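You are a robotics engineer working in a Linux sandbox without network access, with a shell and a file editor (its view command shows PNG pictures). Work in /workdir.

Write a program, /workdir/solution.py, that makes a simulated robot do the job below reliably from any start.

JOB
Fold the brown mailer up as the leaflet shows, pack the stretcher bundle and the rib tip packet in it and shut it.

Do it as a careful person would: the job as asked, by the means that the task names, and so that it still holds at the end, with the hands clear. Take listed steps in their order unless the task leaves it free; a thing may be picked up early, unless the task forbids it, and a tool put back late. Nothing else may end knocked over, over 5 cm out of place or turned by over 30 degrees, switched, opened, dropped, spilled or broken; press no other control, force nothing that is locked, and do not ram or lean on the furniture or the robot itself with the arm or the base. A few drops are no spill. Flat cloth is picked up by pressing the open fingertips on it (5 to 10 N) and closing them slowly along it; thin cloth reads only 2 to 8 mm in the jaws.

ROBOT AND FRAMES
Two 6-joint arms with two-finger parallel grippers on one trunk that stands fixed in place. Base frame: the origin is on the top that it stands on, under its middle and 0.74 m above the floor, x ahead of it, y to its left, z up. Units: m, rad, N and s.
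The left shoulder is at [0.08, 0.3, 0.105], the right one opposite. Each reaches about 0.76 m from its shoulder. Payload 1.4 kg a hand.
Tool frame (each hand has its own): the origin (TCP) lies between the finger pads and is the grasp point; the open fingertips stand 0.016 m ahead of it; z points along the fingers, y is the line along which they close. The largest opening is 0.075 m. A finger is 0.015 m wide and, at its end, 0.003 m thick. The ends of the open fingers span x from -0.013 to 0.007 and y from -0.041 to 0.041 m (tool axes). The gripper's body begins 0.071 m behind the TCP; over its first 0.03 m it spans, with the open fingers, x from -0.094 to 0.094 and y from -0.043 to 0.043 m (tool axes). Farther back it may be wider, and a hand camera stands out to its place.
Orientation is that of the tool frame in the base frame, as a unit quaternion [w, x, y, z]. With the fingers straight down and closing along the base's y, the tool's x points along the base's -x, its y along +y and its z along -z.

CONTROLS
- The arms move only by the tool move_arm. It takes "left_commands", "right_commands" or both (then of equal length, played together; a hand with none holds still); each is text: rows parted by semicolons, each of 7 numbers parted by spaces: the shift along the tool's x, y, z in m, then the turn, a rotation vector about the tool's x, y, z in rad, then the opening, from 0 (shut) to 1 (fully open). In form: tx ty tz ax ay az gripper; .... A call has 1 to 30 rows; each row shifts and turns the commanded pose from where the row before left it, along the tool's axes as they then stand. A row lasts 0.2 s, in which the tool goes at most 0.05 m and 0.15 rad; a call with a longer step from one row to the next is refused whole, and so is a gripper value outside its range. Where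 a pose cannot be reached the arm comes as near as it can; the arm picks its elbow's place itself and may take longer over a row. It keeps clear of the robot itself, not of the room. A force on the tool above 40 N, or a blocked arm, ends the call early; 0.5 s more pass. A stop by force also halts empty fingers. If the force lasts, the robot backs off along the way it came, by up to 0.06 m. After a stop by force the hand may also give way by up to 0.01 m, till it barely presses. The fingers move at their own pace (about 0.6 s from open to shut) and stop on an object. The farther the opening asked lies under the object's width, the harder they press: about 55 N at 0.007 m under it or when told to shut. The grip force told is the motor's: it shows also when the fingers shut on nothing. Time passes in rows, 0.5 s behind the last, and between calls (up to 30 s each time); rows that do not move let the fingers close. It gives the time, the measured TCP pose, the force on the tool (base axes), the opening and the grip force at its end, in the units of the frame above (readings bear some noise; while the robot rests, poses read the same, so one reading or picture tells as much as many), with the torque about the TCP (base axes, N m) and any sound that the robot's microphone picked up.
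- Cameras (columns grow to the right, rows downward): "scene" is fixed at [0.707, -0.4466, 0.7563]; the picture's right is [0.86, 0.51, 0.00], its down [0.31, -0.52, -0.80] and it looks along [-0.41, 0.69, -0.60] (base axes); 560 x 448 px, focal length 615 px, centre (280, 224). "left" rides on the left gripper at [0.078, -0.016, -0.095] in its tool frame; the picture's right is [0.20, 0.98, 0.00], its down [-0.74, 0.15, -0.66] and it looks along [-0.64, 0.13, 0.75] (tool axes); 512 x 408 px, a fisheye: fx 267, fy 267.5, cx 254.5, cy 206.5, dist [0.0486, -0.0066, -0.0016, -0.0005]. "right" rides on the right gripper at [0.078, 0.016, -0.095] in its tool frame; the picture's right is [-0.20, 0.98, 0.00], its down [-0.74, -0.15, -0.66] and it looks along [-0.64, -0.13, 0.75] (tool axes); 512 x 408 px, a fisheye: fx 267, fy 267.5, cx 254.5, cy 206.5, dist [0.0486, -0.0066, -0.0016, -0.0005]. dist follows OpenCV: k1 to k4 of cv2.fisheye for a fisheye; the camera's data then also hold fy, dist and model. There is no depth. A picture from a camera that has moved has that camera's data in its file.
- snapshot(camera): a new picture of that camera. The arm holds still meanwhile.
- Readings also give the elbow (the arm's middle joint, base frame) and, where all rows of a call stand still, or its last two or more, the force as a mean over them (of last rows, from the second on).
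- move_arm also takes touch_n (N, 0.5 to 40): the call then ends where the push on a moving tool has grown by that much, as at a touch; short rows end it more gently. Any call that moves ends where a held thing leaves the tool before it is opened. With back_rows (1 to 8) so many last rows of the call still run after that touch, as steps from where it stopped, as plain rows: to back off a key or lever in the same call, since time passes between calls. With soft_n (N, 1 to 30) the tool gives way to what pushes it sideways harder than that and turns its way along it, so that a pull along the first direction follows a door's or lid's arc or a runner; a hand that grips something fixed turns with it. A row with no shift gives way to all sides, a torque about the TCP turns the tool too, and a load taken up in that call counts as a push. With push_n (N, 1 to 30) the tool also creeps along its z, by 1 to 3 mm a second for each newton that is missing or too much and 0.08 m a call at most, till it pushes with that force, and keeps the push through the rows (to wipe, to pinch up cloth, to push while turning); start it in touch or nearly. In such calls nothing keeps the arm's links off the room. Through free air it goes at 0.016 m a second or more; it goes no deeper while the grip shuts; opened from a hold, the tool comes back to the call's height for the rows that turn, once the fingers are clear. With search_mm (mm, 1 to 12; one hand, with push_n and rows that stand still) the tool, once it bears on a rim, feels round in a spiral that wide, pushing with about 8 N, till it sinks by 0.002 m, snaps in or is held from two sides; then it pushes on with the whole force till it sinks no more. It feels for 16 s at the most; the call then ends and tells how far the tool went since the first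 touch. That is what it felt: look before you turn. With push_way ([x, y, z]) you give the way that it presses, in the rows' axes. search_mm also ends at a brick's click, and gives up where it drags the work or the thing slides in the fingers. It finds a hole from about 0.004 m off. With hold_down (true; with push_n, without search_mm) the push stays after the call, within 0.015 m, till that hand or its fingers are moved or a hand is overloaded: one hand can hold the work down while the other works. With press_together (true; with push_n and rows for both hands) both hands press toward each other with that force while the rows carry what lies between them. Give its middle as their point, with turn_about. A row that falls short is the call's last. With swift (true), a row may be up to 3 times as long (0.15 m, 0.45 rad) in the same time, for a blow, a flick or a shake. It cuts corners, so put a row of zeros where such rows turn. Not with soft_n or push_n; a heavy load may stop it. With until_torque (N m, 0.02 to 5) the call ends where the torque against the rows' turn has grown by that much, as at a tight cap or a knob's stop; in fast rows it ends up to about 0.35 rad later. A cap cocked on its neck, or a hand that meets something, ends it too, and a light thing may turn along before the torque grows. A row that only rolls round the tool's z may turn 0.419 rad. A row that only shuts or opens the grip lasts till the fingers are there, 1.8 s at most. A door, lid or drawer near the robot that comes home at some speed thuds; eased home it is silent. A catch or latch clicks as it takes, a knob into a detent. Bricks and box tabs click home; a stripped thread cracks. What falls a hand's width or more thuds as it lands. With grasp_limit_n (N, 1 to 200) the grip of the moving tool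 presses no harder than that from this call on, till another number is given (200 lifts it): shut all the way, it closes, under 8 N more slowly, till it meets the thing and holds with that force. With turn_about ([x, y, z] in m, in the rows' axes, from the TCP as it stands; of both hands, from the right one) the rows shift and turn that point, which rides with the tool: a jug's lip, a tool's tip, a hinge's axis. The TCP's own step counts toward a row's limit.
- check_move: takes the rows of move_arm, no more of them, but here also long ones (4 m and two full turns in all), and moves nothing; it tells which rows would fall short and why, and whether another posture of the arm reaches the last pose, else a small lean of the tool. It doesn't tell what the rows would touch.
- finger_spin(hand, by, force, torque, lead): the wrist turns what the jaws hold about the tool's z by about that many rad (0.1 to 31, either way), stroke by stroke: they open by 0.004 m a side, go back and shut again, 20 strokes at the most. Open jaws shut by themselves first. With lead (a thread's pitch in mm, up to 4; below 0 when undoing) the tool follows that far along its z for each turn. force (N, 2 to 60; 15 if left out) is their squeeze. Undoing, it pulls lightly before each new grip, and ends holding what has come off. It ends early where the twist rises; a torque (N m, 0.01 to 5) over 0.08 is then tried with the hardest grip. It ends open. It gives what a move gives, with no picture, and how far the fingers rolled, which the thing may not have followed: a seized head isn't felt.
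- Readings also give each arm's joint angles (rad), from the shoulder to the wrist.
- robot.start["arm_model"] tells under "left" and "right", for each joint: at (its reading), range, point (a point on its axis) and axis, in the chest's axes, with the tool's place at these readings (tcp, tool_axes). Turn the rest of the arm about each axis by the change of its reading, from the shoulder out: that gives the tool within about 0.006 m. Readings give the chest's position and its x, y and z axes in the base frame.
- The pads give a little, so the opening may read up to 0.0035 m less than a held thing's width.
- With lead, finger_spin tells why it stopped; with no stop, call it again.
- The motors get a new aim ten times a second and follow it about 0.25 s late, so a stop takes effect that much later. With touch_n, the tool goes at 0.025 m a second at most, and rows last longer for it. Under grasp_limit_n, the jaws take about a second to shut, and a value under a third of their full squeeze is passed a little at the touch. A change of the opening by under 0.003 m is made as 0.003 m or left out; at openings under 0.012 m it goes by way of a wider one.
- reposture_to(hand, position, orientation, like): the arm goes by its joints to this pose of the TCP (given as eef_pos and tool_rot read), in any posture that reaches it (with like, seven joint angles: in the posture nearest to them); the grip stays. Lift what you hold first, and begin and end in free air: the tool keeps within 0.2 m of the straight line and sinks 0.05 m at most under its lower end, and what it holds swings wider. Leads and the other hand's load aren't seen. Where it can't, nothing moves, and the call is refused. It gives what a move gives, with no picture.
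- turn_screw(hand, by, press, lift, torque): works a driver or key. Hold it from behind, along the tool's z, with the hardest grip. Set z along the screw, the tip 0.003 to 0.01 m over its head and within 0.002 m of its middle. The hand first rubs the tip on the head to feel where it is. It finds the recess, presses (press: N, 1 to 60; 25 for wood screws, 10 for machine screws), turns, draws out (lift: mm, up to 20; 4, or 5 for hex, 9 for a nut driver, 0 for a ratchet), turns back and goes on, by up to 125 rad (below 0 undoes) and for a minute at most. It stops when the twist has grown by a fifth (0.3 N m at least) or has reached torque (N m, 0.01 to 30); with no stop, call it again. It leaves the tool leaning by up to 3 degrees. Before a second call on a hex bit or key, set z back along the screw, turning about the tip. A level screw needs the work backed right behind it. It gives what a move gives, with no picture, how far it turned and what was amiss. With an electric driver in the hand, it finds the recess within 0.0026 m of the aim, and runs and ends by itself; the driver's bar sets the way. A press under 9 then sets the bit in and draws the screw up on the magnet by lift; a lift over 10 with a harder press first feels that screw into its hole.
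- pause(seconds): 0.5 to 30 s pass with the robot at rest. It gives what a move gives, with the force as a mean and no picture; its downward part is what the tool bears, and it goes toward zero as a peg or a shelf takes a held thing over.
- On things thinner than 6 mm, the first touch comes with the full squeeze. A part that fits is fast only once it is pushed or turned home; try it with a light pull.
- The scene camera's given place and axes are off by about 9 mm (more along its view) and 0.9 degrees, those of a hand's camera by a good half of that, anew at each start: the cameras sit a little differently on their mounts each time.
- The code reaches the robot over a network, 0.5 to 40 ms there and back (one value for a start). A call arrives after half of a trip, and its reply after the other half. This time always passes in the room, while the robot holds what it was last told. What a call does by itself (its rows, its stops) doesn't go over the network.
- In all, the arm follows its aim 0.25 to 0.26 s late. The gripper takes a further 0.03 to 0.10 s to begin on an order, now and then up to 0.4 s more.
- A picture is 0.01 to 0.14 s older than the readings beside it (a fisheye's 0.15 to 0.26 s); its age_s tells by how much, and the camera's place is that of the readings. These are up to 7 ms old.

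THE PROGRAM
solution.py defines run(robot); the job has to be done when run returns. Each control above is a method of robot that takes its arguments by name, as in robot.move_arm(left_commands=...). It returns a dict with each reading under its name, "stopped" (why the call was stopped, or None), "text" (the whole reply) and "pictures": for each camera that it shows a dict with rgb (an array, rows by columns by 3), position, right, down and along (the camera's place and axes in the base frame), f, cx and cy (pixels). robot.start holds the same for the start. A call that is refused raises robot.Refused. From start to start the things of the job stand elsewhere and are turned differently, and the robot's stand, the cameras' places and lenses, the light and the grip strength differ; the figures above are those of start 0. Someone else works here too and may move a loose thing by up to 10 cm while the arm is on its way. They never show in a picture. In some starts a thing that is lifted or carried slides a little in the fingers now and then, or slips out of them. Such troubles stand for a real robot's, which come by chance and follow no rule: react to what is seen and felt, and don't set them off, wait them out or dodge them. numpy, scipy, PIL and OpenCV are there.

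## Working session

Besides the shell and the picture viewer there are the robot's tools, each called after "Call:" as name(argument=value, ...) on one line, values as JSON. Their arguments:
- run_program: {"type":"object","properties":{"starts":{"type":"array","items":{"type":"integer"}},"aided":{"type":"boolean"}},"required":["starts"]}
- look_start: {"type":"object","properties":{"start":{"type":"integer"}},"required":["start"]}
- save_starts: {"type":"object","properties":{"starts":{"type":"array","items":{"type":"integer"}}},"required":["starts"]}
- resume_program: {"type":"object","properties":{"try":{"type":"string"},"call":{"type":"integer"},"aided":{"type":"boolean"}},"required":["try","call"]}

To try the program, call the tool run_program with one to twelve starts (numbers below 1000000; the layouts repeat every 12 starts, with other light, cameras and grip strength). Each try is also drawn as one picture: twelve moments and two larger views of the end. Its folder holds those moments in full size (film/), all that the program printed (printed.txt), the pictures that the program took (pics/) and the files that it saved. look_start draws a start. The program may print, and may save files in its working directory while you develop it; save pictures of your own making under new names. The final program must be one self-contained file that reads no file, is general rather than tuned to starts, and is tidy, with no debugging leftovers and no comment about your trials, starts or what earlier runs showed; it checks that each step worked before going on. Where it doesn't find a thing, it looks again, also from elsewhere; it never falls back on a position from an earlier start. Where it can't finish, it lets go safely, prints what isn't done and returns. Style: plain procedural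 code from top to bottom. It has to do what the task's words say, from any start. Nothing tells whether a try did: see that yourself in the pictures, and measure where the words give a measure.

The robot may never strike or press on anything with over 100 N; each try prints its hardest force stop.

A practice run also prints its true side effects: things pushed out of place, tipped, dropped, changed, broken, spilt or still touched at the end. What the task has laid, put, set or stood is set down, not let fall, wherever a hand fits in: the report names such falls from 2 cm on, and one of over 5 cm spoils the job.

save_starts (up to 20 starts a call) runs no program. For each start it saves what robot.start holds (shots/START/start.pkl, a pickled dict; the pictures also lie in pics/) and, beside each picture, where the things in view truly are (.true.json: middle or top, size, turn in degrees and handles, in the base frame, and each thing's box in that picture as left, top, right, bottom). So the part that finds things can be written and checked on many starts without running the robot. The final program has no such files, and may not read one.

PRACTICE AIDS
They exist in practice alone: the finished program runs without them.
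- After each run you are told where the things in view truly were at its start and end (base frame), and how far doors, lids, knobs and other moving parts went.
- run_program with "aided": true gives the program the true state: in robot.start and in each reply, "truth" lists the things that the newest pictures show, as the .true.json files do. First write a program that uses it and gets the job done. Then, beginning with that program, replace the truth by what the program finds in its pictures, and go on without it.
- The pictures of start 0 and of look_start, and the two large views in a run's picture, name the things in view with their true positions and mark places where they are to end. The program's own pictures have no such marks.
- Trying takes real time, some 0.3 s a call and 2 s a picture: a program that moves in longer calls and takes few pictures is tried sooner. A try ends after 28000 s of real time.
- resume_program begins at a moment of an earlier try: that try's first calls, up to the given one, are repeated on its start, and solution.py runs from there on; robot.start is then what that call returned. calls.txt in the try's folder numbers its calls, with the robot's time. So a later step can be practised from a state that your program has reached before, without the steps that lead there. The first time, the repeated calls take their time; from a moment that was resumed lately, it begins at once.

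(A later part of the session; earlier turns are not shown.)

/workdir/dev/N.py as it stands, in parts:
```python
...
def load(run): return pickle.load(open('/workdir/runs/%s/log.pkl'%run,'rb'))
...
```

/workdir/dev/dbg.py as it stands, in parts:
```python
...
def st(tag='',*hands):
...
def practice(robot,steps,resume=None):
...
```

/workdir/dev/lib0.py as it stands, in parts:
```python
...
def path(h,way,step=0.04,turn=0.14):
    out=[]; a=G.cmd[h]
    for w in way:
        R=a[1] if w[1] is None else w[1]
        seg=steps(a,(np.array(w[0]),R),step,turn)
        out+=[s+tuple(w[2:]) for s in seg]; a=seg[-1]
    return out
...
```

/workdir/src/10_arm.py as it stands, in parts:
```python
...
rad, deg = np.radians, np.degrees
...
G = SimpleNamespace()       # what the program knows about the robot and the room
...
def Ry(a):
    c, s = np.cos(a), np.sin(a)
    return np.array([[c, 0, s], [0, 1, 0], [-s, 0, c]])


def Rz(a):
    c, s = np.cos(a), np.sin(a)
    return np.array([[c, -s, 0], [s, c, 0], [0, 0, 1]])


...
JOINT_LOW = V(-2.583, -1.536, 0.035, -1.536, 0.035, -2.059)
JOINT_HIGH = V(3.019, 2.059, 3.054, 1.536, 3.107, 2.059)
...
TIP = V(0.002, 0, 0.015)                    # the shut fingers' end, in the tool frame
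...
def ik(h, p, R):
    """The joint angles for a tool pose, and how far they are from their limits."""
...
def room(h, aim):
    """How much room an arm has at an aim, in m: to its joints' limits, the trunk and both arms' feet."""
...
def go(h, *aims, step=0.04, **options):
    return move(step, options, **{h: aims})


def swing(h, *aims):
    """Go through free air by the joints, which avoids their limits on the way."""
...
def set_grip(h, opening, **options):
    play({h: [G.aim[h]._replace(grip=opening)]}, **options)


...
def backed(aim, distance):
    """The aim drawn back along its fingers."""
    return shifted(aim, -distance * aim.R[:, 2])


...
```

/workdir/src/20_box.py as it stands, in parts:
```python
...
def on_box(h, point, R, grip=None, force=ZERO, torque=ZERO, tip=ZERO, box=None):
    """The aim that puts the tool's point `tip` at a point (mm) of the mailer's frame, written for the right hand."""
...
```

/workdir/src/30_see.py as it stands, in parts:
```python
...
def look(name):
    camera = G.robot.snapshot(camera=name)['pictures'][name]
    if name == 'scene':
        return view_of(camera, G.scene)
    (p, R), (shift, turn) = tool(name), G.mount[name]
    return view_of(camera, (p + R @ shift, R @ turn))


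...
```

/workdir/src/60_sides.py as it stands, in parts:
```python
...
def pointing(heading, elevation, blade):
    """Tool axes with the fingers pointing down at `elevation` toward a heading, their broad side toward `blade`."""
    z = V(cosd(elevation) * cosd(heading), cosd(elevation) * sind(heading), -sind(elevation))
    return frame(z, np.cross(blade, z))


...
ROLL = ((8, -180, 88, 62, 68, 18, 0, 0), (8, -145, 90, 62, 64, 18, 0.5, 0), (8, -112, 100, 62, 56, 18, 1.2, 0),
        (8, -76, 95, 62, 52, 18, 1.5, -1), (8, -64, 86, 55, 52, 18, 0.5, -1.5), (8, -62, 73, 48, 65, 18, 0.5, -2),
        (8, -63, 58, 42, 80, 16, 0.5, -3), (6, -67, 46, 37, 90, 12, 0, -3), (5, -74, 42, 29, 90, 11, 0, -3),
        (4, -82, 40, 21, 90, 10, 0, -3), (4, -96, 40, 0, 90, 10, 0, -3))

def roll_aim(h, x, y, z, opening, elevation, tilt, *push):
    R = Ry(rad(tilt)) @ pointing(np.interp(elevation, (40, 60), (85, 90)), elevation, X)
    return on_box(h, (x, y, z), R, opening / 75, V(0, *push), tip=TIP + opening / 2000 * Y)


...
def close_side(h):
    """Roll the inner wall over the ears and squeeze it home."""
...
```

Call:
resume_program(try="026_start5", call=155, aided=true)

```text
start 5: the program ran to its end; ended at 404 s after 33 calls; force stops 0; side effects: spares box right back ear is still touched; spares box left inner is still touched; picture: runs/032_start5/film.png
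truly, at the start (base frame, m): brown mailer middle [0.166, 0.118, 0.002], turned 87.0 degrees; stretcher bundle middle [0.071, 0.634, 0.018], turned 77.0 degrees; brown mailer inside top [0.162, 0.118, 0.003], turned 87.0 degrees; rib tip packet middle [0.034, 0.496, 0.019], turned -12.0 degrees; brown mailer right front ear middle [0.258, 0.234, 0.002], turned to -0.0 degrees (shut 90.0, open 0.0); brown mailer right inner wall middle [0.178, 0.319, 0.002], turned to 0.0 degrees (shut 90.0, open 0.0); brown mailer right wall top middle [0.176, 0.285, 0.002], turned to 0.0 degrees (shut 90.0, open 0.0); brown mailer right outer wall middle [0.174, 0.25, 0.002], turned to -0.0 degrees (shut 90.0, open 0.0); brown mailer front wall middle [0.251, 0.113, 0.002], turned to 0.0 degrees (shut 90.0, open 0.0); brown mailer right back ear middle [0.09, 0.244, 0.002], turned to 0.0 degrees (shut 90.0, open 0.0); brown mailer left inner wall middle [0.154, -0.084, 0.002], turned to 0.0 degrees (shut 90.0, open 0.0); brown mailer left front ear middle [0.243, -0.008, 0.002], turned to -0.0 degrees (shut 90.0, open 0.0); brown mailer left wall top middle [0.156, -0.049, 0.002], turned to 0.0 degrees (shut 90.0, open 0.0); brown mailer back wall middle [0.081, 0.123, 0.002], turned to -0.0 degrees (shut 90.0, open 0.0); brown mailer left outer wall middle [0.158, -0.015, 0.002], turned to -0.0 degrees (shut 90.0, open 0.0); brown mailer right lid wing middle [0.004, 0.24, 0.002], turned to 0.0 degrees (shut 90.0, open 0.0)
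truly, at the end (base frame, m): brown mailer middle [0.271, 0.024, 0.002], turned 63.0 degrees; stretcher bundle middle [0.071, 0.634, 0.018], turned 77.0 degrees; brown mailer inside top [0.267, 0.026, 0.003], turned 63.0 degrees; rib tip packet middle [0.034, 0.496, 0.019], turned -12.0 degrees; brown mailer left wall top middle [0.225, -0.066, 0.067], turned to 64.6 degrees (shut 90.0, open 0.0); brown mailer right back ear middle [0.275, 0.158, 0.031], turned to -1.6 degrees (shut 90.0, open 0.0); brown mailer left inner wall middle [0.236, -0.043, 0.047], turned to 71.9 degrees (shut 90.0, open 0.0); brown mailer left outer wall middle [0.224, -0.067, 0.034], turned to 86.6 degrees (shut 90.0, open 0.0); brown mailer left front ear middle [0.257, -0.079, 0.035], turned to 88.8 degrees (shut 90.0, open 0.0); brown mailer left back ear middle [0.197, -0.048, 0.034], turned to 88.9 degrees (shut 90.0, open 0.0); brown mailer right lid wing middle [0.264, 0.155, 0.117], turned to -1.3 degrees (shut 90.0, open 0.0); brown mailer right outer wall middle [0.332, 0.142, 0.002], turned to 0.7 degrees (shut 90.0, open 0.0); brown mailer right wall top middle [0.347, 0.173, 0.002], turned to 1.1 degrees (shut 90.0, open 0.0); brown mailer left lid wing middle [0.162, -0.046, 0.117], turned to 0.5 degrees (shut 90.0, open 0.0); brown mailer right inner wall middle [0.363, 0.204, 0.004], turned to 1.2 degrees (shut 90.0, open 0.0); brown mailer front wall middle [0.323, -0.002, 0.033], turned to 81.9 degrees (shut 90.0, open 0.0)
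truly, parts that move: brown mailer right front ear turns from 90 (shut) to 0 (open) degrees: -0 at the start, -6.2 to -0 on the way, -6.2 at the end; brown mailer right inner wall turns from 90 (shut) to 0 (open) degrees: 0 at the start, 0 to 3.6 on the way, 1.2 at the end; brown mailer right wall top turns from 90 (shut) to 0 (open) degrees: 0 at the start, 0 to 7.9 on the way, 1.1 at the end; brown mailer right outer wall turns from 90 (shut) to 0 (open) degrees: -0 at the start, -0 to 2.5 on the way, 0.7 at the end; brown mailer front wall turns from 90 (shut) to 0 (open) degrees: 0 at the start, 0 to 90.2 on the way, 81.9 at the end; brown mailer right back ear turns from 90 (shut) to 0 (open) degrees: 0 at the start, -1.6 to 0 on the way, -1.6 at the end; brown mailer left inner wall turns from 90 (shut) to 0 (open) degrees: 0 at the start, 0 to 97.3 on the way, 71.9 at the end; brown mailer left front ear turns from 90 (shut) to 0 (open) degrees: -0 at the start, -0 to 96.1 on the way, 88.8 at the end
tch -0 roll -14 |fw=81 bw=62 Lfe=-6 Low=2 Lwt=8 Liw=4 Rfe=84 Rbe=82 | l tip [59 48 36] err [ 3 -2  2] 1deg w2.4
161 level box 229,79,0 th 15 |fw=81 bw=62 Lfe=-6 Rfe=84 Rbe=82 Row=13 Rwt=8 Riw=8 | r tip [   6 -197   15] err [ 2 -2 -3] 1deg w0.0 | l tip [59 46 35] err [0 1 3] 2deg w2.4
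163 up box 229,78,0 th 14 |fw=88 bw=62 Lfe=-6 Rfe=90 Rbe=91 Row=90 Rwt=26 Riw=13 | r tip [  5 -99  73] err [-2 -3 -2] 0deg w61.6
164 curl box 229,78,0 th 14 |fw=88 bw=62 Lfe=-6 Rfe=90 Rbe=95 Row=90 Rwt=60 Riw=13 | r tip [  4 -86  63] err [-2 -5  0] 0deg w49.3
   see: err [2 3 0] [0 0 1] fw-6
167 == side done box 229,78,0 th 14 |fw=88 bw=62 Lfe=-6 Rfe=85 Rbe=82 Row=48 Rwt=29
   see: err [2 1 0] [0 0 0] 
174 at ear box 261,29,0 th -25 |fw=80 bw=64 Lfe=-6 Rfe=84? Rbe=82 Row=47? Rwt=29? | l tip [-69 118  33] err [0 3 1] 1deg w37.4
176 square box 261,27,2 th -26 |fw=80 bw=85 Lfe=-6 Rfe=84 Rbe=82 Row=47? Rwt=29? | l tip [-60 118  33] err [-2  3 -2] 1deg w2.1
   see: err [ 1  4 -2] [0 0 0] 
177 == square_back done box 261,27,2 th -26 |fw=80 bw=85 Lfe=-6 Rfe=84 Rbe=82 Row=47? Rwt=29?
179 up box 262,27,2 th -26 |fw=80? bw=85? Lfe=-6 Rfe=89 Rbe=89 Row=88 Rwt=36 Riw=2 | r tip [  4 -99  83] err [3 1 5] 1deg w62.3
180 roll box 261,27,2 th -26 |fw=80? bw=85? Lfe=-6 Rfe=90 Rbe=90 Row=90 Rwt=50 Riw=6 | r tip [  3 -85  73] err [0 0 3] 1deg w55.6
181 roll box 261,27,2 th -26 |fw=80 bw=85? Lfe=-6? Rfe=92 Rbe=90 Row=90 Rwt=64 Riw=12 | r tip [  4 -82  66] err [0 2 2] 2deg w48.6
182 roll box 262,27,2 th -26 |fw=80 bw=85? Lfe=-6? Rfe=95 Rbe=90 Row=90 Rwt=75 Riw=23 | r tip [  6 -83  57] err [0 1 2] 1deg w41.6
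183 roll box 261,27,0 th -26 |fw=82 bw=85? Lfe=-6? Rfe=96 Rbe=90 Row=90 Rwt=81 Riw=38 | r tip [  7 -85  51] err [1 0 3] 1deg w36.4
184 roll box 260,27,0 th -27 |fw=82 bw=85? Lfe=-6? Rfe=93 Rbe=90 Row=90 Rwt=82 Riw=52 | r tip [  8 -87  48] err [0 1 3] 1deg w29.0
185 roll box 260,27,0 th -27 |fw=82 bw=85? Lfe=-6? Lbe=-2 Rfe=94 Rbe=90 Row=90 Rwt=81 Riw=70 | r tip [  7 -91  46] err [1 1 3] 1deg w19.6
186 roll box 260,27,0 th -27 |fw=82 bw=85? Lfe=-6? Rfe=92 Rbe=93 Row=91 Rwt=73 Riw=97 | r tip [  7 -94  46] err [0 1 4] 1deg w11.5
187 squeezed box 260,27,0 th -27 |fw=82 bw=85? Lfe=-6? Rfe=92 Rbe=93 Row=91 Rwt=73 Riw=97 | r tip [  7 -94  46] err [0 1 4] 1deg w11.2
188 opened box 260,27,0 th -27 |fw=82 bw=85? Lfe=-6? Lbe=-2 Rfe=89 Rbe=89 Row=87 Rwt=65 Riw=72 | r tip [  8 -92  45] err [2 3 3] 1deg w37.4
188 == close done box 260,27,0 th -27 |fw=82 bw=85? Lfe=-6? Lbe=-2 Rfe=89 Rbe=89 Row=87 Rwt=65 Riw=72
```

```bash
cd /workdir && python3 - <<'E'
import re
s=open('src/60_sides.py').read()
a=s.index("        (8, -63, 58, 42, 80, 16"); b=s.index("def roll_aim")
s=s[:a]+"""        (8, -63, 57, 42, 80, 16, 0.5, -3), (8, -66, 42, 38, 90, 12, 0, -3), (9, -71, 31, 32, 90, 11, 0, -3),
        (10, -79, 22, 24, 90, 10, 0, -3), (10, -96, 20, 0, 90, 10, 0, -3))


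"""+s[b:]
open('src/60_sides.py','w').write(s)
E
cat > dev/x1.py <<'E'
def close(): close_side(G.first); look('right'); look('scene')
def run(robot): practice(robot,[close],'032_start5/s177')
E
dev/mk dev/x1.py
```

```text
(no output)
```

Call:
resume_program(try="032_start5", call=177, aided=true)

```text
start 5: the program ran to its end; ended at 404 s after 13 calls; force stops 0; side effects: spares box right back ear is still touched; spares box left inner is still touched; spares box front is still touched; picture: runs/033_start5/film.png
truly, at the start (base frame, m): brown mailer middle [0.166, 0.118, 0.002], turned 87.0 degrees; stretcher bundle middle [0.071, 0.634, 0.018], turned 77.0 degrees; brown mailer inside top [0.162, 0.118, 0.003], turned 87.0 degrees; rib tip packet middle [0.034, 0.496, 0.019], turned -12.0 degrees; brown mailer right front ear middle [0.258, 0.234, 0.002], turned to -0.0 degrees (shut 90.0, open 0.0); brown mailer right inner wall middle [0.178, 0.319, 0.002], turned to 0.0 degrees (shut 90.0, open 0.0); brown mailer right wall top middle [0.176, 0.285, 0.002], turned to 0.0 degrees (shut 90.0, open 0.0); brown mailer right outer wall middle [0.174, 0.25, 0.002], turned to -0.0 degrees (shut 90.0, open 0.0); brown mailer front wall middle [0.251, 0.113, 0.002], turned to 0.0 degrees (shut 90.0, open 0.0); brown mailer right back ear middle [0.09, 0.244, 0.002], turned to 0.0 degrees (shut 90.0, open 0.0); brown mailer left inner wall middle [0.154, -0.084, 0.002], turned to 0.0 degrees (shut 90.0, open 0.0); brown mailer left front ear middle [0.243, -0.008, 0.002], turned to -0.0 degrees (shut 90.0, open 0.0); brown mailer left wall top middle [0.156, -0.049, 0.002], turned to 0.0 degrees (shut 90.0, open 0.0); brown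 mailer back wall middle [0.081, 0.123, 0.002], turned to -0.0 degrees (shut 90.0, open 0.0); brown mailer left outer wall middle [0.158, -0.015, 0.002], turned to -0.0 degrees (shut 90.0, open 0.0); brown mailer right lid wing middle [0.004, 0.24, 0.002], turned to 0.0 degrees (shut 90.0, open 0.0)
truly, at the end (base frame, m): brown mailer middle [0.272, 0.024, 0.002], turned 64.0 degrees; stretcher bundle middle [0.071, 0.634, 0.018], turned 77.0 degrees; brown mailer inside top [0.269, 0.026, 0.003], turned 64.0 degrees; rib tip packet middle [0.034, 0.496, 0.019], turned -12.0 degrees; brown mailer left inner wall middle [0.236, -0.05, 0.04], turned to 92.1 degrees (shut 90.0, open 0.0); brown mailer right back ear middle [0.275, 0.158, 0.031], turned to -0.8 degrees (shut 90.0, open 0.0); brown mailer left outer wall middle [0.227, -0.067, 0.033], turned to 88.5 degrees (shut 90.0, open 0.0); brown mailer left front ear middle [0.261, -0.079, 0.035], turned to 89.1 degrees (shut 90.0, open 0.0); brown mailer left wall top middle [0.228, -0.065, 0.066], turned to 63.1 degrees (shut 90.0, open 0.0); brown mailer left back ear middle [0.199, -0.049, 0.034], turned to 89.3 degrees (shut 90.0, open 0.0); brown mailer right lid wing middle [0.264, 0.154, 0.117], turned to -1.3 degrees (shut 90.0, open 0.0); brown mailer right outer wall middle [0.331, 0.143, 0.002], turned to 0.7 degrees (shut 90.0, open 0.0); brown mailer right wall top middle [0.347, 0.174, 0.002], turned to 1.1 degrees (shut 90.0, open 0.0); brown mailer right inner wall middle [0.362, 0.205, 0.004], turned to 1.2 degrees (shut 90.0, open 0.0); brown mailer front wall middle [0.325, -0.002, 0.032], turned to 80.5 degrees (shut 90.0, open 0.0); brown mailer left lid wing middle [0.164, -0.048, 0.117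], turned to 0.5 degrees (shut 90.0, open 0.0)
truly, parts that move: brown mailer right front ear turns from 90 (shut) to 0 (open) degrees: -0 at the start, -6.2 to -0 on the way, -6.2 at the end; brown mailer right inner wall turns from 90 (shut) to 0 (open) degrees: 0 at the start, 0 to 3.6 on the way, 1.2 at the end; brown mailer right wall top turns from 90 (shut) to 0 (open) degrees: 0 at the start, 0 to 7.9 on the way, 1.1 at the end; brown mailer right outer wall turns from 90 (shut) to 0 (open) degrees: -0 at the start, -0 to 2.5 on the way, 0.7 at the end; brown mailer front wall turns from 90 (shut) to 0 (open) degrees: 0 at the start, 0 to 90.2 on the way, 80.5 at the end; brown mailer right back ear turns from 90 (shut) to 0 (open) degrees: 0 at the start, -1.2 to 0 on the way, -0.8 at the end; brown mailer left inner wall turns from 90 (shut) to 0 (open) degrees: 0 at the start, 0 to 112 on the way, 92.1 at the end; brown mailer left front ear turns from 90 (shut) to 0 (open) degrees: -0 at the start, -0 to 95.8 on the way, 89.1 at the end
179 up box 262,27,2 th -26 |fw=80? bw=85? Lfe=-6 Rfe=89 Rbe=89 Row=88 Rwt=36 Riw=3 | r tip [  4 -99  83] err [3 1 5] 1deg w62.3
180 roll box 262,27,2 th -26 |fw=80? bw=85? Lfe=-6 Rfe=90 Rbe=90 Row=90 Rwt=50 Riw=7 | r tip [  3 -85  73] err [1 0 3] 1deg w55.3
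181 roll box 262,27,2 th -26 |fw=80 bw=85? Lfe=-6? Rfe=92 Rbe=90 Row=90 Rwt=63 Riw=12 | r tip [  4 -83  65] err [0 1 2] 2deg w48.6
182 roll box 261,27,0 th -26 |fw=80 bw=85? Lfe=-6? Rfe=95 Rbe=90 Row=90 Rwt=75 Riw=25 | r tip [  7 -82  57] err [0 1 2] 1deg w42.3
183 roll box 261,27,0 th -26 |fw=81 bw=85? Lfe=-6? Rfe=96 Rbe=90 Row=90 Rwt=80 Riw=44 | r tip [  7 -84  47] err [-1  1  3] 1deg w38.5
184 roll box 261,27,0 th -27 |fw=81 bw=85? Lfe=-6? Rfe=94 Rbe=90 Row=90 Rwt=79 Riw=61 | r tip [  9 -86  40] err [-1  0  7] 1deg w30.1
185 roll box 261,27,0 th -27 |fw=81 bw=85? Lfe=-6? Rfe=93 Rbe=90 Row=90 Rwt=77 Riw=84 | r tip [  9 -91  28] err [-2  0  3] 1deg w22.0
186 roll box 261,27,0 th -27 |fw=82 bw=85? Lfe=-6? Rfe=90 Rbe=90 Row=90 Rwt=68 Riw=112 | r tip [  9 -97  28] err [-2 -1  5] 1deg w8.4
187 squeezed box 261,27,0 th -27 |fw=82 bw=85? Lfe=-6? Rfe=90 Rbe=90 Row=90 Rwt=68 Riw=112 | r tip [  9 -97  28] err [-2 -1  5] 1deg w8.4
188 opened box 261,27,0 th -26 |fw=80 bw=85? Lfe=-6? Rfe=89 Rbe=89 Row=88 Rwt=63 Riw=92 | r tip [  9 -93  26] err [-1  2  4] 1deg w37.4
190 == close done box 261,27,0 th -26 |fw=80 bw=85? Lfe=-6? Rfe=89 Rbe=89 Row=88 Rwt=63 Riw=92
```

```bash
cd /workdir && cat > dev/x1.py <<'E'
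def close():
    h=G.first
    way = [roll_aim(h, *point) for point in ROLL]
    swing(h, backed(way[0], 0.03))
    go(h, *way[:4], step=0.015)
    go(h, *way[4:-1], step=0.01); st('roll',h)
    go(h, roll_aim(h,10,-96,27,0,90,10,0,-3), step=0.01, grasp_limit_n=10); st('light',h); print(G.reply[h+'_gripper_force'])
def push():
    h=G.first
    for f in (8,13,18,23,28):
        go(h, roll_aim(h,10,-96,27,0,90,10,0,-f), step=0.01); st('push %d'%f,h); print(G.reply[h+'_gripper_force'],G.reply[h+'_contact_force'])
    go(h, roll_aim(h,10,-96,27,0,90,10,0,0), step=0.01)
    set_grip(h,0.5); st('opened',h)
def run(robot): practice(robot,[close,push],'032_start5/s177')
E
dev/mk dev/x1.py
```

```text
(no output)
```

Call:
resume_program(try="032_start5", call=177, aided=true)

```text
start 5: the program ran to its end; ended at 405 s after 11 calls; force stops 0; side effects: spares box right back ear is still touched; spares box left inner is still touched; picture: runs/034_start5/film.png
truly, at the start (base frame, m): brown mailer middle [0.166, 0.118, 0.002], turned 87.0 degrees; stretcher bundle middle [0.071, 0.634, 0.018], turned 77.0 degrees; brown mailer inside top [0.162, 0.118, 0.003], turned 87.0 degrees; rib tip packet middle [0.034, 0.496, 0.019], turned -12.0 degrees; brown mailer right front ear middle [0.258, 0.234, 0.002], turned to -0.0 degrees (shut 90.0, open 0.0); brown mailer right inner wall middle [0.178, 0.319, 0.002], turned to 0.0 degrees (shut 90.0, open 0.0); brown mailer right wall top middle [0.176, 0.285, 0.002], turned to 0.0 degrees (shut 90.0, open 0.0); brown mailer right outer wall middle [0.174, 0.25, 0.002], turned to -0.0 degrees (shut 90.0, open 0.0); brown mailer front wall middle [0.251, 0.113, 0.002], turned to 0.0 degrees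 (shut 90.0, open 0.0); brown mailer right back ear middle [0.09, 0.244, 0.002], turned to 0.0 degrees (shut 90.0, open 0.0); brown mailer left inner wall middle [0.154, -0.084, 0.002], turned to 0.0 degrees (shut 90.0, open 0.0); brown mailer left front ear middle [0.243, -0.008, 0.002], turned to -0.0 degrees (shut 90.0, open 0.0); brown mailer left wall top middle [0.156, -0.049, 0.002], turned to 0.0 degrees (shut 90.0, open 0.0); brown mailer back wall middle [0.081, 0.123, 0.002], turned to -0.0 degrees (shut 90.0, open 0.0); brown mailer left outer wall middle [0.158, -0.015, 0.002], turned to -0.0 degrees (shut 90.0, open 0.0); brown mailer right lid wing middle [0.004, 0.24, 0.002], turned to 0.0 degrees (shut 90.0, open 0.0)
truly, at the end (base frame, m): brown mailer middle [0.273, 0.024, 0.002], turned 64.0 degrees; stretcher bundle middle [0.071, 0.634, 0.018], turned 77.0 degrees; brown mailer inside top [0.269, 0.026, 0.003], turned 64.0 degrees; rib tip packet middle [0.034, 0.496, 0.019], turned -12.0 degrees; brown mailer left outer wall middle [0.228, -0.067, 0.033], turned to 88.6 degrees (shut 90.0, open 0.0); brown mailer left inner wall middle [0.236, -0.051, 0.039], turned to 89.5 degrees (shut 90.0, open 0.0); brown mailer right back ear middle [0.275, 0.158, 0.031], turned to -0.7 degrees (shut 90.0, open 0.0); brown mailer left front ear middle [0.261, -0.079, 0.035], turned to 89.1 degrees (shut 90.0, open 0.0); brown mailer left wall top middle [0.229, -0.065, 0.066], turned to 67.1 degrees (shut 90.0, open 0.0); brown mailer left back ear middle [0.2, -0.049, 0.034], turned to 89.3 degrees (shut 90.0, open 0.0); brown mailer right lid wing middle [0.264, 0.154, 0.117], turned to -1.3 degrees (shut 90.0, open 0.0); brown mailer right outer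 wall middle [0.331, 0.143, 0.002], turned to 0.7 degrees (shut 90.0, open 0.0); brown mailer right wall top middle [0.347, 0.174, 0.002], turned to 1.1 degrees (shut 90.0, open 0.0); brown mailer right inner wall middle [0.362, 0.205, 0.004], turned to 1.2 degrees (shut 90.0, open 0.0); brown mailer front wall middle [0.325, -0.002, 0.032], turned to 80.9 degrees (shut 90.0, open 0.0); brown mailer left lid wing middle [0.164, -0.048, 0.117], turned to 0.5 degrees (shut 90.0, open 0.0)
truly, parts that move: brown mailer right front ear turns from 90 (shut) to 0 (open) degrees: -0 at the start, -6.2 to -0 on the way, -6.2 at the end; brown mailer right inner wall turns from 90 (shut) to 0 (open) degrees: 0 at the start, 0 to 1.2 on the way, 1.2 at the end; brown mailer right wall top turns from 90 (shut) to 0 (open) degrees: 0 at the start, 0 to 1.1 on the way, 1.1 at the end; brown mailer right outer wall turns from 90 (shut) to 0 (open) degrees: -0 at the start, -0 to 0.7 on the way, 0.7 at the end; brown mailer front wall turns from 90 (shut) to 0 (open) degrees: 0 at the start, 0 to 81.5 on the way, 80.9 at the end; brown mailer right back ear turns from 90 (shut) to 0 (open) degrees: 0 at the start, -1 to 0 on the way, -0.7 at the end; brown mailer left inner wall turns from 90 (shut) to 0 (open) degrees: 0 at the start, 0 to 100.8 on the way, 89.5 at the end; brown mailer left front ear turns from 90 (shut) to 0 (open) degrees: -0 at the start, -0 to 93 on the way, 89.1 at the end
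180 roll box 261,27,0 th -26 |fw=81 bw=85 Lfe=-6? Rfe=93 Rbe=90 Row=90 Rwt=29? Riw=81 | r tip [  7 -90  32] err [-3  1  8] 1deg w23.1
181 light box 261,27,0 th -26 |fw=81 bw=85 Lfe=-6? Rfe=92 Rbe=90 Row=90 Rwt=29? Riw=96 | r tip [  8 -94  29] err [-2  1  0] 1deg w15.0
11.7
181 == close done box 261,27,0 th -26 |fw=81 bw=85 Lfe=-6? Rfe=92 Rbe=90 Row=90 Rwt=29? Riw=96
182 push 8 box 261,27,0 th -26 |fw=82 bw=85 Lfe=-6? Rfe=92 Rbe=90 Row=90 Rwt=29? Riw=96 | r tip [  9 -94  28] err [-1  1 -1] 1deg w14.7
12.1 [0.6, 1.6, 8.7]
183 push 13 box 261,27,0 th -26 |fw=82 bw=85 Lfe=-6? Rfe=92 Rbe=90 Row=90 Rwt=29? Riw=98 | r tip [  9 -95  28] err [-1  1 -2] 0deg w14.3
9.9 [1.7, 1.0, 10.6]
184 push 18 box 261,27,0 th -26 |fw=82 bw=85 Lfe=-6? Rfe=92 Rbe=90 Row=90 Rwt=29? Riw=98 | r tip [  8 -95  27] err [-2  1 -2] 0deg w14.3
9.5 [1.0, 0.1, 16.1]
185 push 23 box 261,27,0 th -26 |fw=82 bw=85 Lfe=-6? Rfe=92 Rbe=90 Row=90 Rwt=29? Riw=98 | r tip [  9 -95  26] err [-1  1 -4] 0deg w14.7
10.7 [1.0, 1.7, 19.2]
186 push 28 box 261,27,0 th -26 |fw=82 bw=85 Lfe=-6? Rfe=91 Rbe=90 Row=90 Rwt=29? Riw=99 | r tip [  9 -96  24] err [-1  0 -6] 0deg w14.3
9.2 [-2.1, 0.3, 22.0]
188 opened box 262,27,0 th -26 |fw=81 bw=85 Lfe=-6? Rfe=89 Rbe=89 Row=89 Rwt=29? Riw=90 | r tip [  9 -96  27] err [ 0  0 -3] 1deg w38.1
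188 == push done box 262,27,0 th -26 |fw=81 bw=85 Lfe=-6? Rfe=89 Rbe=89 Row=89 Rwt=29? Riw=90
```

```bash
cd /workdir && cat > dev/x1.py <<'E'
def close():
    h=G.first
    way = [roll_aim(h, *point) for point in ROLL]
    swing(h, backed(way[0], 0.03))
    go(h, *way[:4], step=0.015)
    go(h, *way[4:-1], step=0.01); st('roll',h)
    go(h, roll_aim(h,10,-96,24,0,90,10,0,0), step=0.01); set_grip(h,0); st('hard',h); print(G.reply[h+'_gripper_force'])
def push():
    h=G.first
    set_grip(h,0,grasp_limit_n=12); st('light',h); print(G.reply[h+'_gripper_force'])
    for f in (10,18,24,30):
        go(h, roll_aim(h,10,-96,24,0,90,10,0,-f), step=0.01); st('push %d'%f,h); print(G.reply[h+'_gripper_force'],G.reply[h+'_contact_force'])
    look('right')
    go(h, roll_aim(h,10,-96,24,0,90,10,0,0), step=0.01)
    set_grip(h,0.5); st('opened',h); look('right')
def run(robot): practice(robot,[close,push],'032_start5/s177')
E
dev/mk dev/x1.py
```

```text
(no output)
```

Call:
resume_program(try="032_start5", call=177, aided=true)

```text
start 5: the program ran to its end; ended at 406 s after 14 calls; force stops 0; side effects: spares box right back ear is still touched; picture: runs/035_start5/film.png
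truly, at the start (base frame, m): brown mailer middle [0.166, 0.118, 0.002], turned 87.0 degrees; stretcher bundle middle [0.071, 0.634, 0.018], turned 77.0 degrees; brown mailer inside top [0.162, 0.118, 0.003], turned 87.0 degrees; rib tip packet middle [0.034, 0.496, 0.019], turned -12.0 degrees; brown mailer right front ear middle [0.258, 0.234, 0.002], turned to -0.0 degrees (shut 90.0, open 0.0); brown mailer right inner wall middle [0.178, 0.319, 0.002], turned to 0.0 degrees (shut 90.0, open 0.0); brown mailer right wall top middle [0.176, 0.285, 0.002], turned to 0.0 degrees (shut 90.0, open 0.0); brown mailer right outer wall middle [0.174, 0.25, 0.002], turned to -0.0 degrees (shut 90.0, open 0.0); brown mailer front wall middle [0.251, 0.113, 0.002], turned to 0.0 degrees (shut 90.0, open 0.0); brown mailer right back ear middle [0.09, 0.244, 0.002], turned to 0.0 degrees (shut 90.0, open 0.0); brown mailer left inner wall middle [0.154, -0.084, 0.002], turned to 0.0 degrees (shut 90.0, open 0.0); brown mailer left front ear middle [0.243, -0.008, 0.002], turned to -0.0 degrees (shut 90.0, open 0.0); brown mailer left wall top middle [0.156, -0.049, 0.002], turned to 0.0 degrees (shut 90.0, open 0.0); brown mailer back wall middle [0.081, 0.123, 0.002], turned to -0.0 degrees (shut 90.0, open 0.0); brown mailer left outer wall middle [0.158, -0.015, 0.002], turned to -0.0 degrees (shut 90.0, open 0.0); brown mailer right lid wing middle [0.004, 0.24, 0.002], turned to 0.0 degrees (shut 90.0, open 0.0)
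truly, at the end (base frame, m): brown mailer middle [0.273, 0.024, 0.002], turned 64.0 degrees; stretcher bundle middle [0.071, 0.634, 0.018], turned 77.0 degrees; brown mailer inside top [0.269, 0.026, 0.003], turned 64.0 degrees; rib tip packet middle [0.034, 0.496, 0.019], turned -12.0 degrees; brown mailer left inner wall middle [0.231, -0.06, 0.036], turned to 108.5 degrees (shut 90.0, open 0.0); brown mailer left outer wall middle [0.228, -0.067, 0.033], turned to 89.9 degrees (shut 90.0, open 0.0); brown mailer right back ear middle [0.275, 0.158, 0.031], turned to -0.6 degrees (shut 90.0, open 0.0); brown mailer left wall top middle [0.23, -0.064, 0.066], turned to 70.5 degrees (shut 90.0, open 0.0); brown mailer left front ear middle [0.261, -0.079, 0.035], turned to 89.5 degrees (shut 90.0, open 0.0); brown mailer left back ear middle [0.2, -0.049, 0.034], turned to 89.5 degrees (shut 90.0, open 0.0); brown mailer right lid wing middle [0.264, 0.154, 0.117], turned to -1.3 degrees (shut 90.0, open 0.0); brown mailer right outer wall middle [0.331, 0.143, 0.002], turned to 0.7 degrees (shut 90.0, open 0.0); brown mailer right wall top middle [0.347, 0.174, 0.002], turned to 1.1 degrees (shut 90.0, open 0.0); brown mailer right inner wall middle [0.362, 0.205, 0.004], turned to 1.2 degrees (shut 90.0, open 0.0); brown mailer left lid wing middle [0.165, -0.048, 0.117], turned to 0.5 degrees (shut 90.0, open 0.0); brown mailer front wall middle [0.325, -0.002, 0.033], turned to 81.9 degrees (shut 90.0, open 0.0)
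truly, parts that move: brown mailer right front ear turns from 90 (shut) to 0 (open) degrees: -0 at the start, -6.2 to -0 on the way, -6.2 at the end; brown mailer right inner wall turns from 90 (shut) to 0 (open) degrees: 0 at the start, 0 to 1.2 on the way, 1.2 at the end; brown mailer right wall top turns from 90 (shut) to 0 (open) degrees: 0 at the start, 0 to 1.1 on the way, 1.1 at the end; brown mailer right outer wall turns from 90 (shut) to 0 (open) degrees: -0 at the start, -0 to 0.7 on the way, 0.7 at the end; brown mailer front wall turns from 90 (shut) to 0 (open) degrees: 0 at the start, 0 to 81.9 on the way, 81.9 at the end; brown mailer right back ear turns from 90 (shut) to 0 (open) degrees: 0 at the start, -1.1 to 0 on the way, -0.6 at the end; brown mailer left inner wall turns from 90 (shut) to 0 (open) degrees: 0 at the start, 0 to 111.9 on the way, 108.5 at the end; brown mailer left front ear turns from 90 (shut) to 0 (open) degrees: -0 at the start, -0 to 92.9 on the way, 89.5 at the end
180 roll box 261,27,0 th -27 |fw=81 bw=85 Lfe=-6? Rfe=93 Rbe=90 Row=90 Rwt=29? Riw=84 | r tip [  8 -90  29] err [-3  0  5] 1deg w22.7
182 hard box 261,27,0 th -26 |fw=82 bw=85 Lfe=-6? Rfe=90 Rbe=90 Row=90 Rwt=29? Riw=112 | r tip [  8 -96  30] err [-2  0  4] 1deg w8.4
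52.6
182 == close done box 261,27,0 th -26 |fw=82 bw=85 Lfe=-6? Rfe=90 Rbe=90 Row=90 Rwt=29? Riw=112
183 light box 261,27,0 th -26 |fw=82 bw=85 Lfe=-6? Rfe=90 Rbe=90 Row=90 Rwt=29? Riw=112 | r tip [  7 -96  30] err [-2  0  4] 1deg w9.1
13.8
184 push 10 box 261,27,0 th -26 |fw=82 bw=85 Lfe=-6? Rfe=90 Rbe=90 Row=90 Rwt=29? Riw=112 | r tip [  8 -97  29] err [-2 -1  2] 1deg w9.1
13.9 [1.9, 1.0, 12.3]
185 push 18 box 261,27,0 th -26 |fw=82 bw=85 Lfe=-6? Rfe=90 Rbe=90 Row=90 Rwt=29? Riw=110 | r tip [  8 -97  28] err [-1 -1  1] 1deg w9.1
14.3 [1.9, 1.1, 19.7]
186 push 24 box 261,27,0 th -26 |fw=82 bw=85 Lfe=-6? Rfe=90 Rbe=90 Row=90 Rwt=29? Riw=109 | r tip [  9 -98  27] err [-1 -2  0] 1deg w9.1
14.4 [-0.8, -0.1, 22.0]
187 push 30 box 261,27,0 th -26 |fw=82 bw=85 Lfe=-6? Rfe=90 Rbe=90 Row=90 Rwt=29? Riw=108 | r tip [  9 -99  23] err [ 0 -3 -4] 1deg w9.1
13.9 [-2.6, -0.4, 25.8]
190 opened box 262,27,0 th -26 |fw=82 bw=85? Lfe=-6? Rfe=90 Rbe=90 Row=90 Rwt=70 Riw=108 | r tip [  7 -97  28] err [-2 -1  1] 1deg w37.1
191 == push done box 262,27,0 th -26 |fw=82 bw=85? Lfe=-6? Rfe=90 Rbe=90 Row=90 Rwt=70 Riw=108
```

```bash
cd /workdir && cat > dev/x1.py <<'E'
def press():
    h=G.first
    go(h, roll_aim(h,10,-80,85,37,90,10,0,0), step=0.02, grasp_limit_n=200)
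    R=Ry(rad(10))@pointing(90,90,Rz(rad(-35))@X)
    def at(z,f=0): return on_box(h,(8,-94.5,z),R,0.0,-f*Z,tip=TIP)
    print(jm(h,at(80)))
    go(h,at(80),step=0.02); st('over',h)
    for f in (5,10,15,20,26):
        go(h, at(67,f), step=0.005); st('push %d'%f,h); print(G.reply[h+'_contact_force'])
    go(h,at(90),step=0.02); look('right'); st('off',h)
def jm(h,a):
    q,m=ik(h,a.p,a.R); d=np.minimum(q-JOINT_LOW,JOINT_HIGH-q); return 'J%d:%d/r%d'%(d.argmin()+1,deg(m),1000*room(h,a))
def run(robot): practice(robot,[press],'035_start5/s191')
E
dev/mk dev/x1.py
```

```text
(no output)
```

Call:
resume_program(try="035_start5", call=191, aided=true)

```text
start 5: the program ran to its end; ended at 415 s after 9 calls; force stops 0; side effects: spares box right back ear is still touched; picture: runs/036_start5/film.png
truly, at the start (base frame, m): brown mailer middle [0.166, 0.118, 0.002], turned 87.0 degrees; stretcher bundle middle [0.071, 0.634, 0.018], turned 77.0 degrees; brown mailer inside top [0.162, 0.118, 0.003], turned 87.0 degrees; rib tip packet middle [0.034, 0.496, 0.019], turned -12.0 degrees; brown mailer right front ear middle [0.258, 0.234, 0.002], turned to -0.0 degrees (shut 90.0, open 0.0); brown mailer right inner wall middle [0.178, 0.319, 0.002], turned to 0.0 degrees (shut 90.0, open 0.0); brown mailer right wall top middle [0.176, 0.285, 0.002], turned to 0.0 degrees (shut 90.0, open 0.0); brown mailer right outer wall middle [0.174, 0.25, 0.002], turned to -0.0 degrees (shut 90.0, open 0.0); brown mailer front wall middle [0.251, 0.113, 0.002], turned to 0.0 degrees (shut 90.0, open 0.0); brown mailer right back ear middle [0.09, 0.244, 0.002], turned to 0.0 degrees (shut 90.0, open 0.0); brown mailer left inner wall middle [0.154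, -0.084, 0.002], turned to 0.0 degrees (shut 90.0, open 0.0); brown mailer left front ear middle [0.243, -0.008, 0.002], turned to -0.0 degrees (shut 90.0, open 0.0); brown mailer left wall top middle [0.156, -0.049, 0.002], turned to 0.0 degrees (shut 90.0, open 0.0); brown mailer back wall middle [0.081, 0.123, 0.002], turned to -0.0 degrees (shut 90.0, open 0.0); brown mailer left outer wall middle [0.158, -0.015, 0.002], turned to -0.0 degrees (shut 90.0, open 0.0); brown mailer right lid wing middle [0.004, 0.24, 0.002], turned to 0.0 degrees (shut 90.0, open 0.0)
truly, at the end (base frame, m): brown mailer middle [0.273, 0.024, 0.002], turned 64.0 degrees; stretcher bundle middle [0.071, 0.634, 0.018], turned 77.0 degrees; brown mailer inside top [0.269, 0.026, 0.003], turned 64.0 degrees; rib tip packet middle [0.034, 0.496, 0.019], turned -12.0 degrees; brown mailer right back ear middle [0.275, 0.158, 0.031], turned to -0.5 degrees (shut 90.0, open 0.0); brown mailer left wall top middle [0.23, -0.064, 0.065], turned to 76.5 degrees (shut 90.0, open 0.0); brown mailer right lid wing middle [0.264, 0.154, 0.117], turned to -1.3 degrees (shut 90.0, open 0.0); brown mailer left inner wall middle [0.232, -0.061, 0.035], turned to 102.7 degrees (shut 90.0, open 0.0); brown mailer left outer wall middle [0.228, -0.067, 0.033], turned to 89.6 degrees (shut 90.0, open 0.0); brown mailer left front ear middle [0.261, -0.079, 0.035], turned to 89.4 degrees (shut 90.0, open 0.0); brown mailer right outer wall middle [0.331, 0.143, 0.002], turned to 0.7 degrees (shut 90.0, open 0.0); brown mailer left lid wing middle [0.165, -0.049, 0.117], turned to 0.5 degrees (shut 90.0, open 0.0); brown mailer right wall top middle [0.347, 0.174, 0.002], turned to 1.1 degrees (shut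 90.0, open 0.0); brown mailer left back ear middle [0.2, -0.049, 0.034], turned to 89.5 degrees (shut 90.0, open 0.0); brown mailer right inner wall middle [0.362, 0.205, 0.004], turned to 1.2 degrees (shut 90.0, open 0.0); brown mailer right front ear middle [0.381, 0.106, 0.031], turned to -6.2 degrees (shut 90.0, open 0.0)
truly, parts that move: brown mailer right front ear turns from 90 (shut) to 0 (open) degrees: -0 at the start, -6.2 to -0 on the way, -6.2 at the end; brown mailer right inner wall turns from 90 (shut) to 0 (open) degrees: 0 at the start, 0 to 1.2 on the way, 1.2 at the end; brown mailer right wall top turns from 90 (shut) to 0 (open) degrees: 0 at the start, 0 to 1.1 on the way, 1.1 at the end; brown mailer right outer wall turns from 90 (shut) to 0 (open) degrees: -0 at the start, -0 to 0.7 on the way, 0.7 at the end; brown mailer front wall turns from 90 (shut) to 0 (open) degrees: 0 at the start, 0 to 82.3 on the way, 82.3 at the end; brown mailer right back ear turns from 90 (shut) to 0 (open) degrees: 0 at the start, -1.1 to 0 on the way, -0.5 at the end; brown mailer left inner wall turns from 90 (shut) to 0 (open) degrees: 0 at the start, 0 to 111.9 on the way, 102.7 at the end; brown mailer left front ear turns from 90 (shut) to 0 (open) degrees: -0 at the start, -0 to 92.9 on the way, 89.4 at the end
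J4:16/r70
193 over box 262,27,0 th -26 |fw=82? bw=85? Lfe=-6 Rfe=90 Rbe=90 Row=90 Rwt=70 Riw=108 | r tip [  7 -94  82] err [0 1 0] 1deg w0.0
194 push 5 box 262,27,0 th -26 |fw=82? bw=85? Lfe=-6 Rfe=90 Rbe=90 Row=90 Rwt=70 Riw=108 | r tip [ 10 -99  65] err [ 3 -4 -4] 2deg w0.0
[-2.2, -0.8, 1.0]
195 push 10 box 262,27,0 th -26 |fw=82? bw=85? Lfe=-6 Rfe=90 Rbe=90 Row=90 Rwt=70 Riw=108 | r tip [ 11 -99  64] err [ 3 -5 -6] 2deg w0.0
[0.0, 0.1, 6.4]
196 push 15 box 262,27,0 th -26 |fw=82? bw=85? Lfe=-6 Rfe=90 Rbe=90 Row=90 Rwt=72 Riw=107 | r tip [  10 -100   63] err [ 3 -5 -7] 2deg w0.0
[-1.6, -1.0, 10.8]
197 push 20 box 262,27,0 th -26 |fw=82 bw=85? Lfe=-6? Rfe=90 Rbe=90 Row=90 Rwt=73 Riw=106 | r tip [  11 -100   62] err [ 3 -5 -7] 2deg w0.0
[0.3, 1.2, 14.8]
198 push 26 box 262,27,0 th -26 |fw=82 bw=85? Lfe=-6? Rfe=90 Rbe=90 Row=90 Rwt=77 Riw=102 | r tip [  11 -100   61] err [ 3 -5 -8] 2deg w0.0
[-0.6, -1.2, 20.3]
200 off box 262,27,0 th -26 |fw=82? bw=85? Lfe=-6 Rfe=89 Rbe=90 Row=90 Rwt=76 Riw=103 | r tip [  7 -97  88] err [ 0 -3 -5] 1deg w0.0
200 == press done box 262,27,0 th -26 |fw=82? bw=85? Lfe=-6 Rfe=89 Rbe=90 Row=90 Rwt=76 Riw=103
```

```bash
cd /workdir && python3 - <<'E'
import pickle,glob,sys
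sys.path.insert(0,'dev')
from N import *
for run in ('033_start5','035_start5','036_start5'):
    L=load(run)['log']
    keys=set()
    for e in L:
        keys|=set(e['r'])
        t=e['r']['text']
        if 'click' in t or 'sound' in t or 'thud' in t: print(run,e['n'],[l for l in t.split('\n') if 'click' in l or 'sound' in l or 'thud' in l])
print(keys); print(L[-1]['r']['text'][:900])
for k,v in L[-1]['truth'].items():
    if 'inner' in k or 'top' in k or k=='brown mailer' or 'inside' in k: print(v)
E
grep -il "click" runs/*/printed.txt runs/*/calls.txt | head; ls runs/036_start5 runs/036_start5/pics
```

```text
{'left_gripper_force', 'left_eef_pos', 'right_elbow', 'left_elbow', 'right_moment', 'left_contact_force', 'stopped', 'right_contact_force', 'right_eef_pos', 'time_s', 'chest position', 'left_tool_rot', "right joints allow a turn about the tool's z of", 'right_joint angles', 'left_moment', 'text', 'left_joint angles', 'right_gripper_force', 'left_width', 'right_width', 'chest axes', 'truth', 'right_tool_rot'}
time_s: 414.6
left_eef_pos: [0.2777, 0.1673, 0.0482]
left_tool_rot: [-0.247, -0.507, 0.798, -0.212]
left_contact_force: [-1.0, 2.0, 6.1]
left_moment: [-0.13, 0.04, -0.05]
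left_width: 0.0021
left_gripper_force: 51.9
left_joint angles: [0.014, 0.188, 0.0, 2.21, 0.958, 0.937, 1.075]
left_elbow: [0.1292, 0.299, 0.3639]
right_eef_pos: [0.2404, -0.0637, 0.1078]
right_tool_rot: [-0.067, 0.52, 0.852, -0.006]
right_contact_force: [0.5, 0.3, -2.9]
right_moment: [0.01, -0.07, 0.03]
right_width: 0.0
right_gripper_force: 39.6
right_joint angles: [0.705, 0.084, 0.0, 1.833, 1.278, 1.447, 1.796]
right_elbow: [0.0919, -0.2729, 0.368]
right joints allow a turn about the tool's z of: [0.175, -4.014]
chest position: [-0.0001, -0.0, 0.1051]
chest axes: [[1.0, 0.0, 0.0001], [0.0, 1.0, 0.0], [-0.0001, 0.0, 1.0]]
{'name': 'brown mailer', 'centre': [0.273, 0.024, 0.002], 'size': [0.201, 0.108, 0.003], 'yaw': 64.0, 'tilt': 0, 'foot_top_z': [0.0, 0.003], 'n': 199}
{'name': 'brown mailer inside', 'top': [0.269, 0.026, 0.003], 'size': [0.157, 0.081], 'yaw': 64.0, 'n': 199}
{'name': 'brown mailer right inner wall', 'centre': [0.362, 0.205, 0.004], 'handles': [[0.372, 0.226, 0.005]], 'moves': 'turns', 'axis': [0.9, -0.44, 0.0], 'pivot': [0.348, 0.177, 0.003], 'now': 1.2, 'shut_open': [90.0, 0.0], 'n': 199}
{'name': 'brown mailer right wall top', 'centre': [0.347, 0.174, 0.002], 'moves': 'turns', 'axis': [0.9, -0.44, 0.0], 'pivot': [0.345, 0.171, 0.002], 'now': 1.1, 'shut_open': [90.0, 0.0], 'n': 199}
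{'name': 'brown mailer left inner wall', 'centre': [0.232, -0.061, 0.035], 'handles': [[0.232, -0.06, 0.012]], 'moves': 'turns', 'axis': [-0.9, 0.44, 0.0], 'pivot': [0.231, -0.061, 0.066], 'now': 102.7, 'shut_open': [90.0, 0.0], 'n': 199}
{'name': 'brown mailer left wall top', 'centre': [0.23, -0.064, 0.065], 'moves': 'turns', 'axis': [-0.9, 0.44, 0.0], 'pivot': [0.228, -0.067, 0.065], 'now': 76.5, 'shut_open': [90.0, 0.0], 'n': 199}
runs/036_start5:
calls.txt
film
film.png
log.pkl
pics
printed.txt
s200.pkl
solution.py

runs/036_start5/pics:
233_right.json
233_right.png
243_right.json
243_right.png
```

```bash
cd /workdir && cat > dev/x1.py <<'E'
def press():
    h=G.first
    go(h, roll_aim(h,10,-80,85,37,90,10,0,0), step=0.02, grasp_limit_n=200)
    R=Ry(rad(10))@pointing(90,90,Rz(rad(-35))@X)
    def at(z,f=0): return on_box(h,(8,-92.5,z),R,0.0,-f*Z,tip=TIP)
    go(h,at(80),step=0.02); st('over',h)
    go(h,at(61),step=0.005); st('touch',h)
    for f in (10,20,26,32):
        go(h, at(63,f), step=0.005); st('push %d'%f,h); print(G.reply[h+'_contact_force'],G.reply['text'][-200:] if 'click' in G.reply['text'] else '')
    go(h,at(90),step=0.02); look('right'); st('off',h)
def run(robot): practice(robot,[press],'035_start5/s191')
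E
dev/mk dev/x1.py
```

```text
(no output)
```

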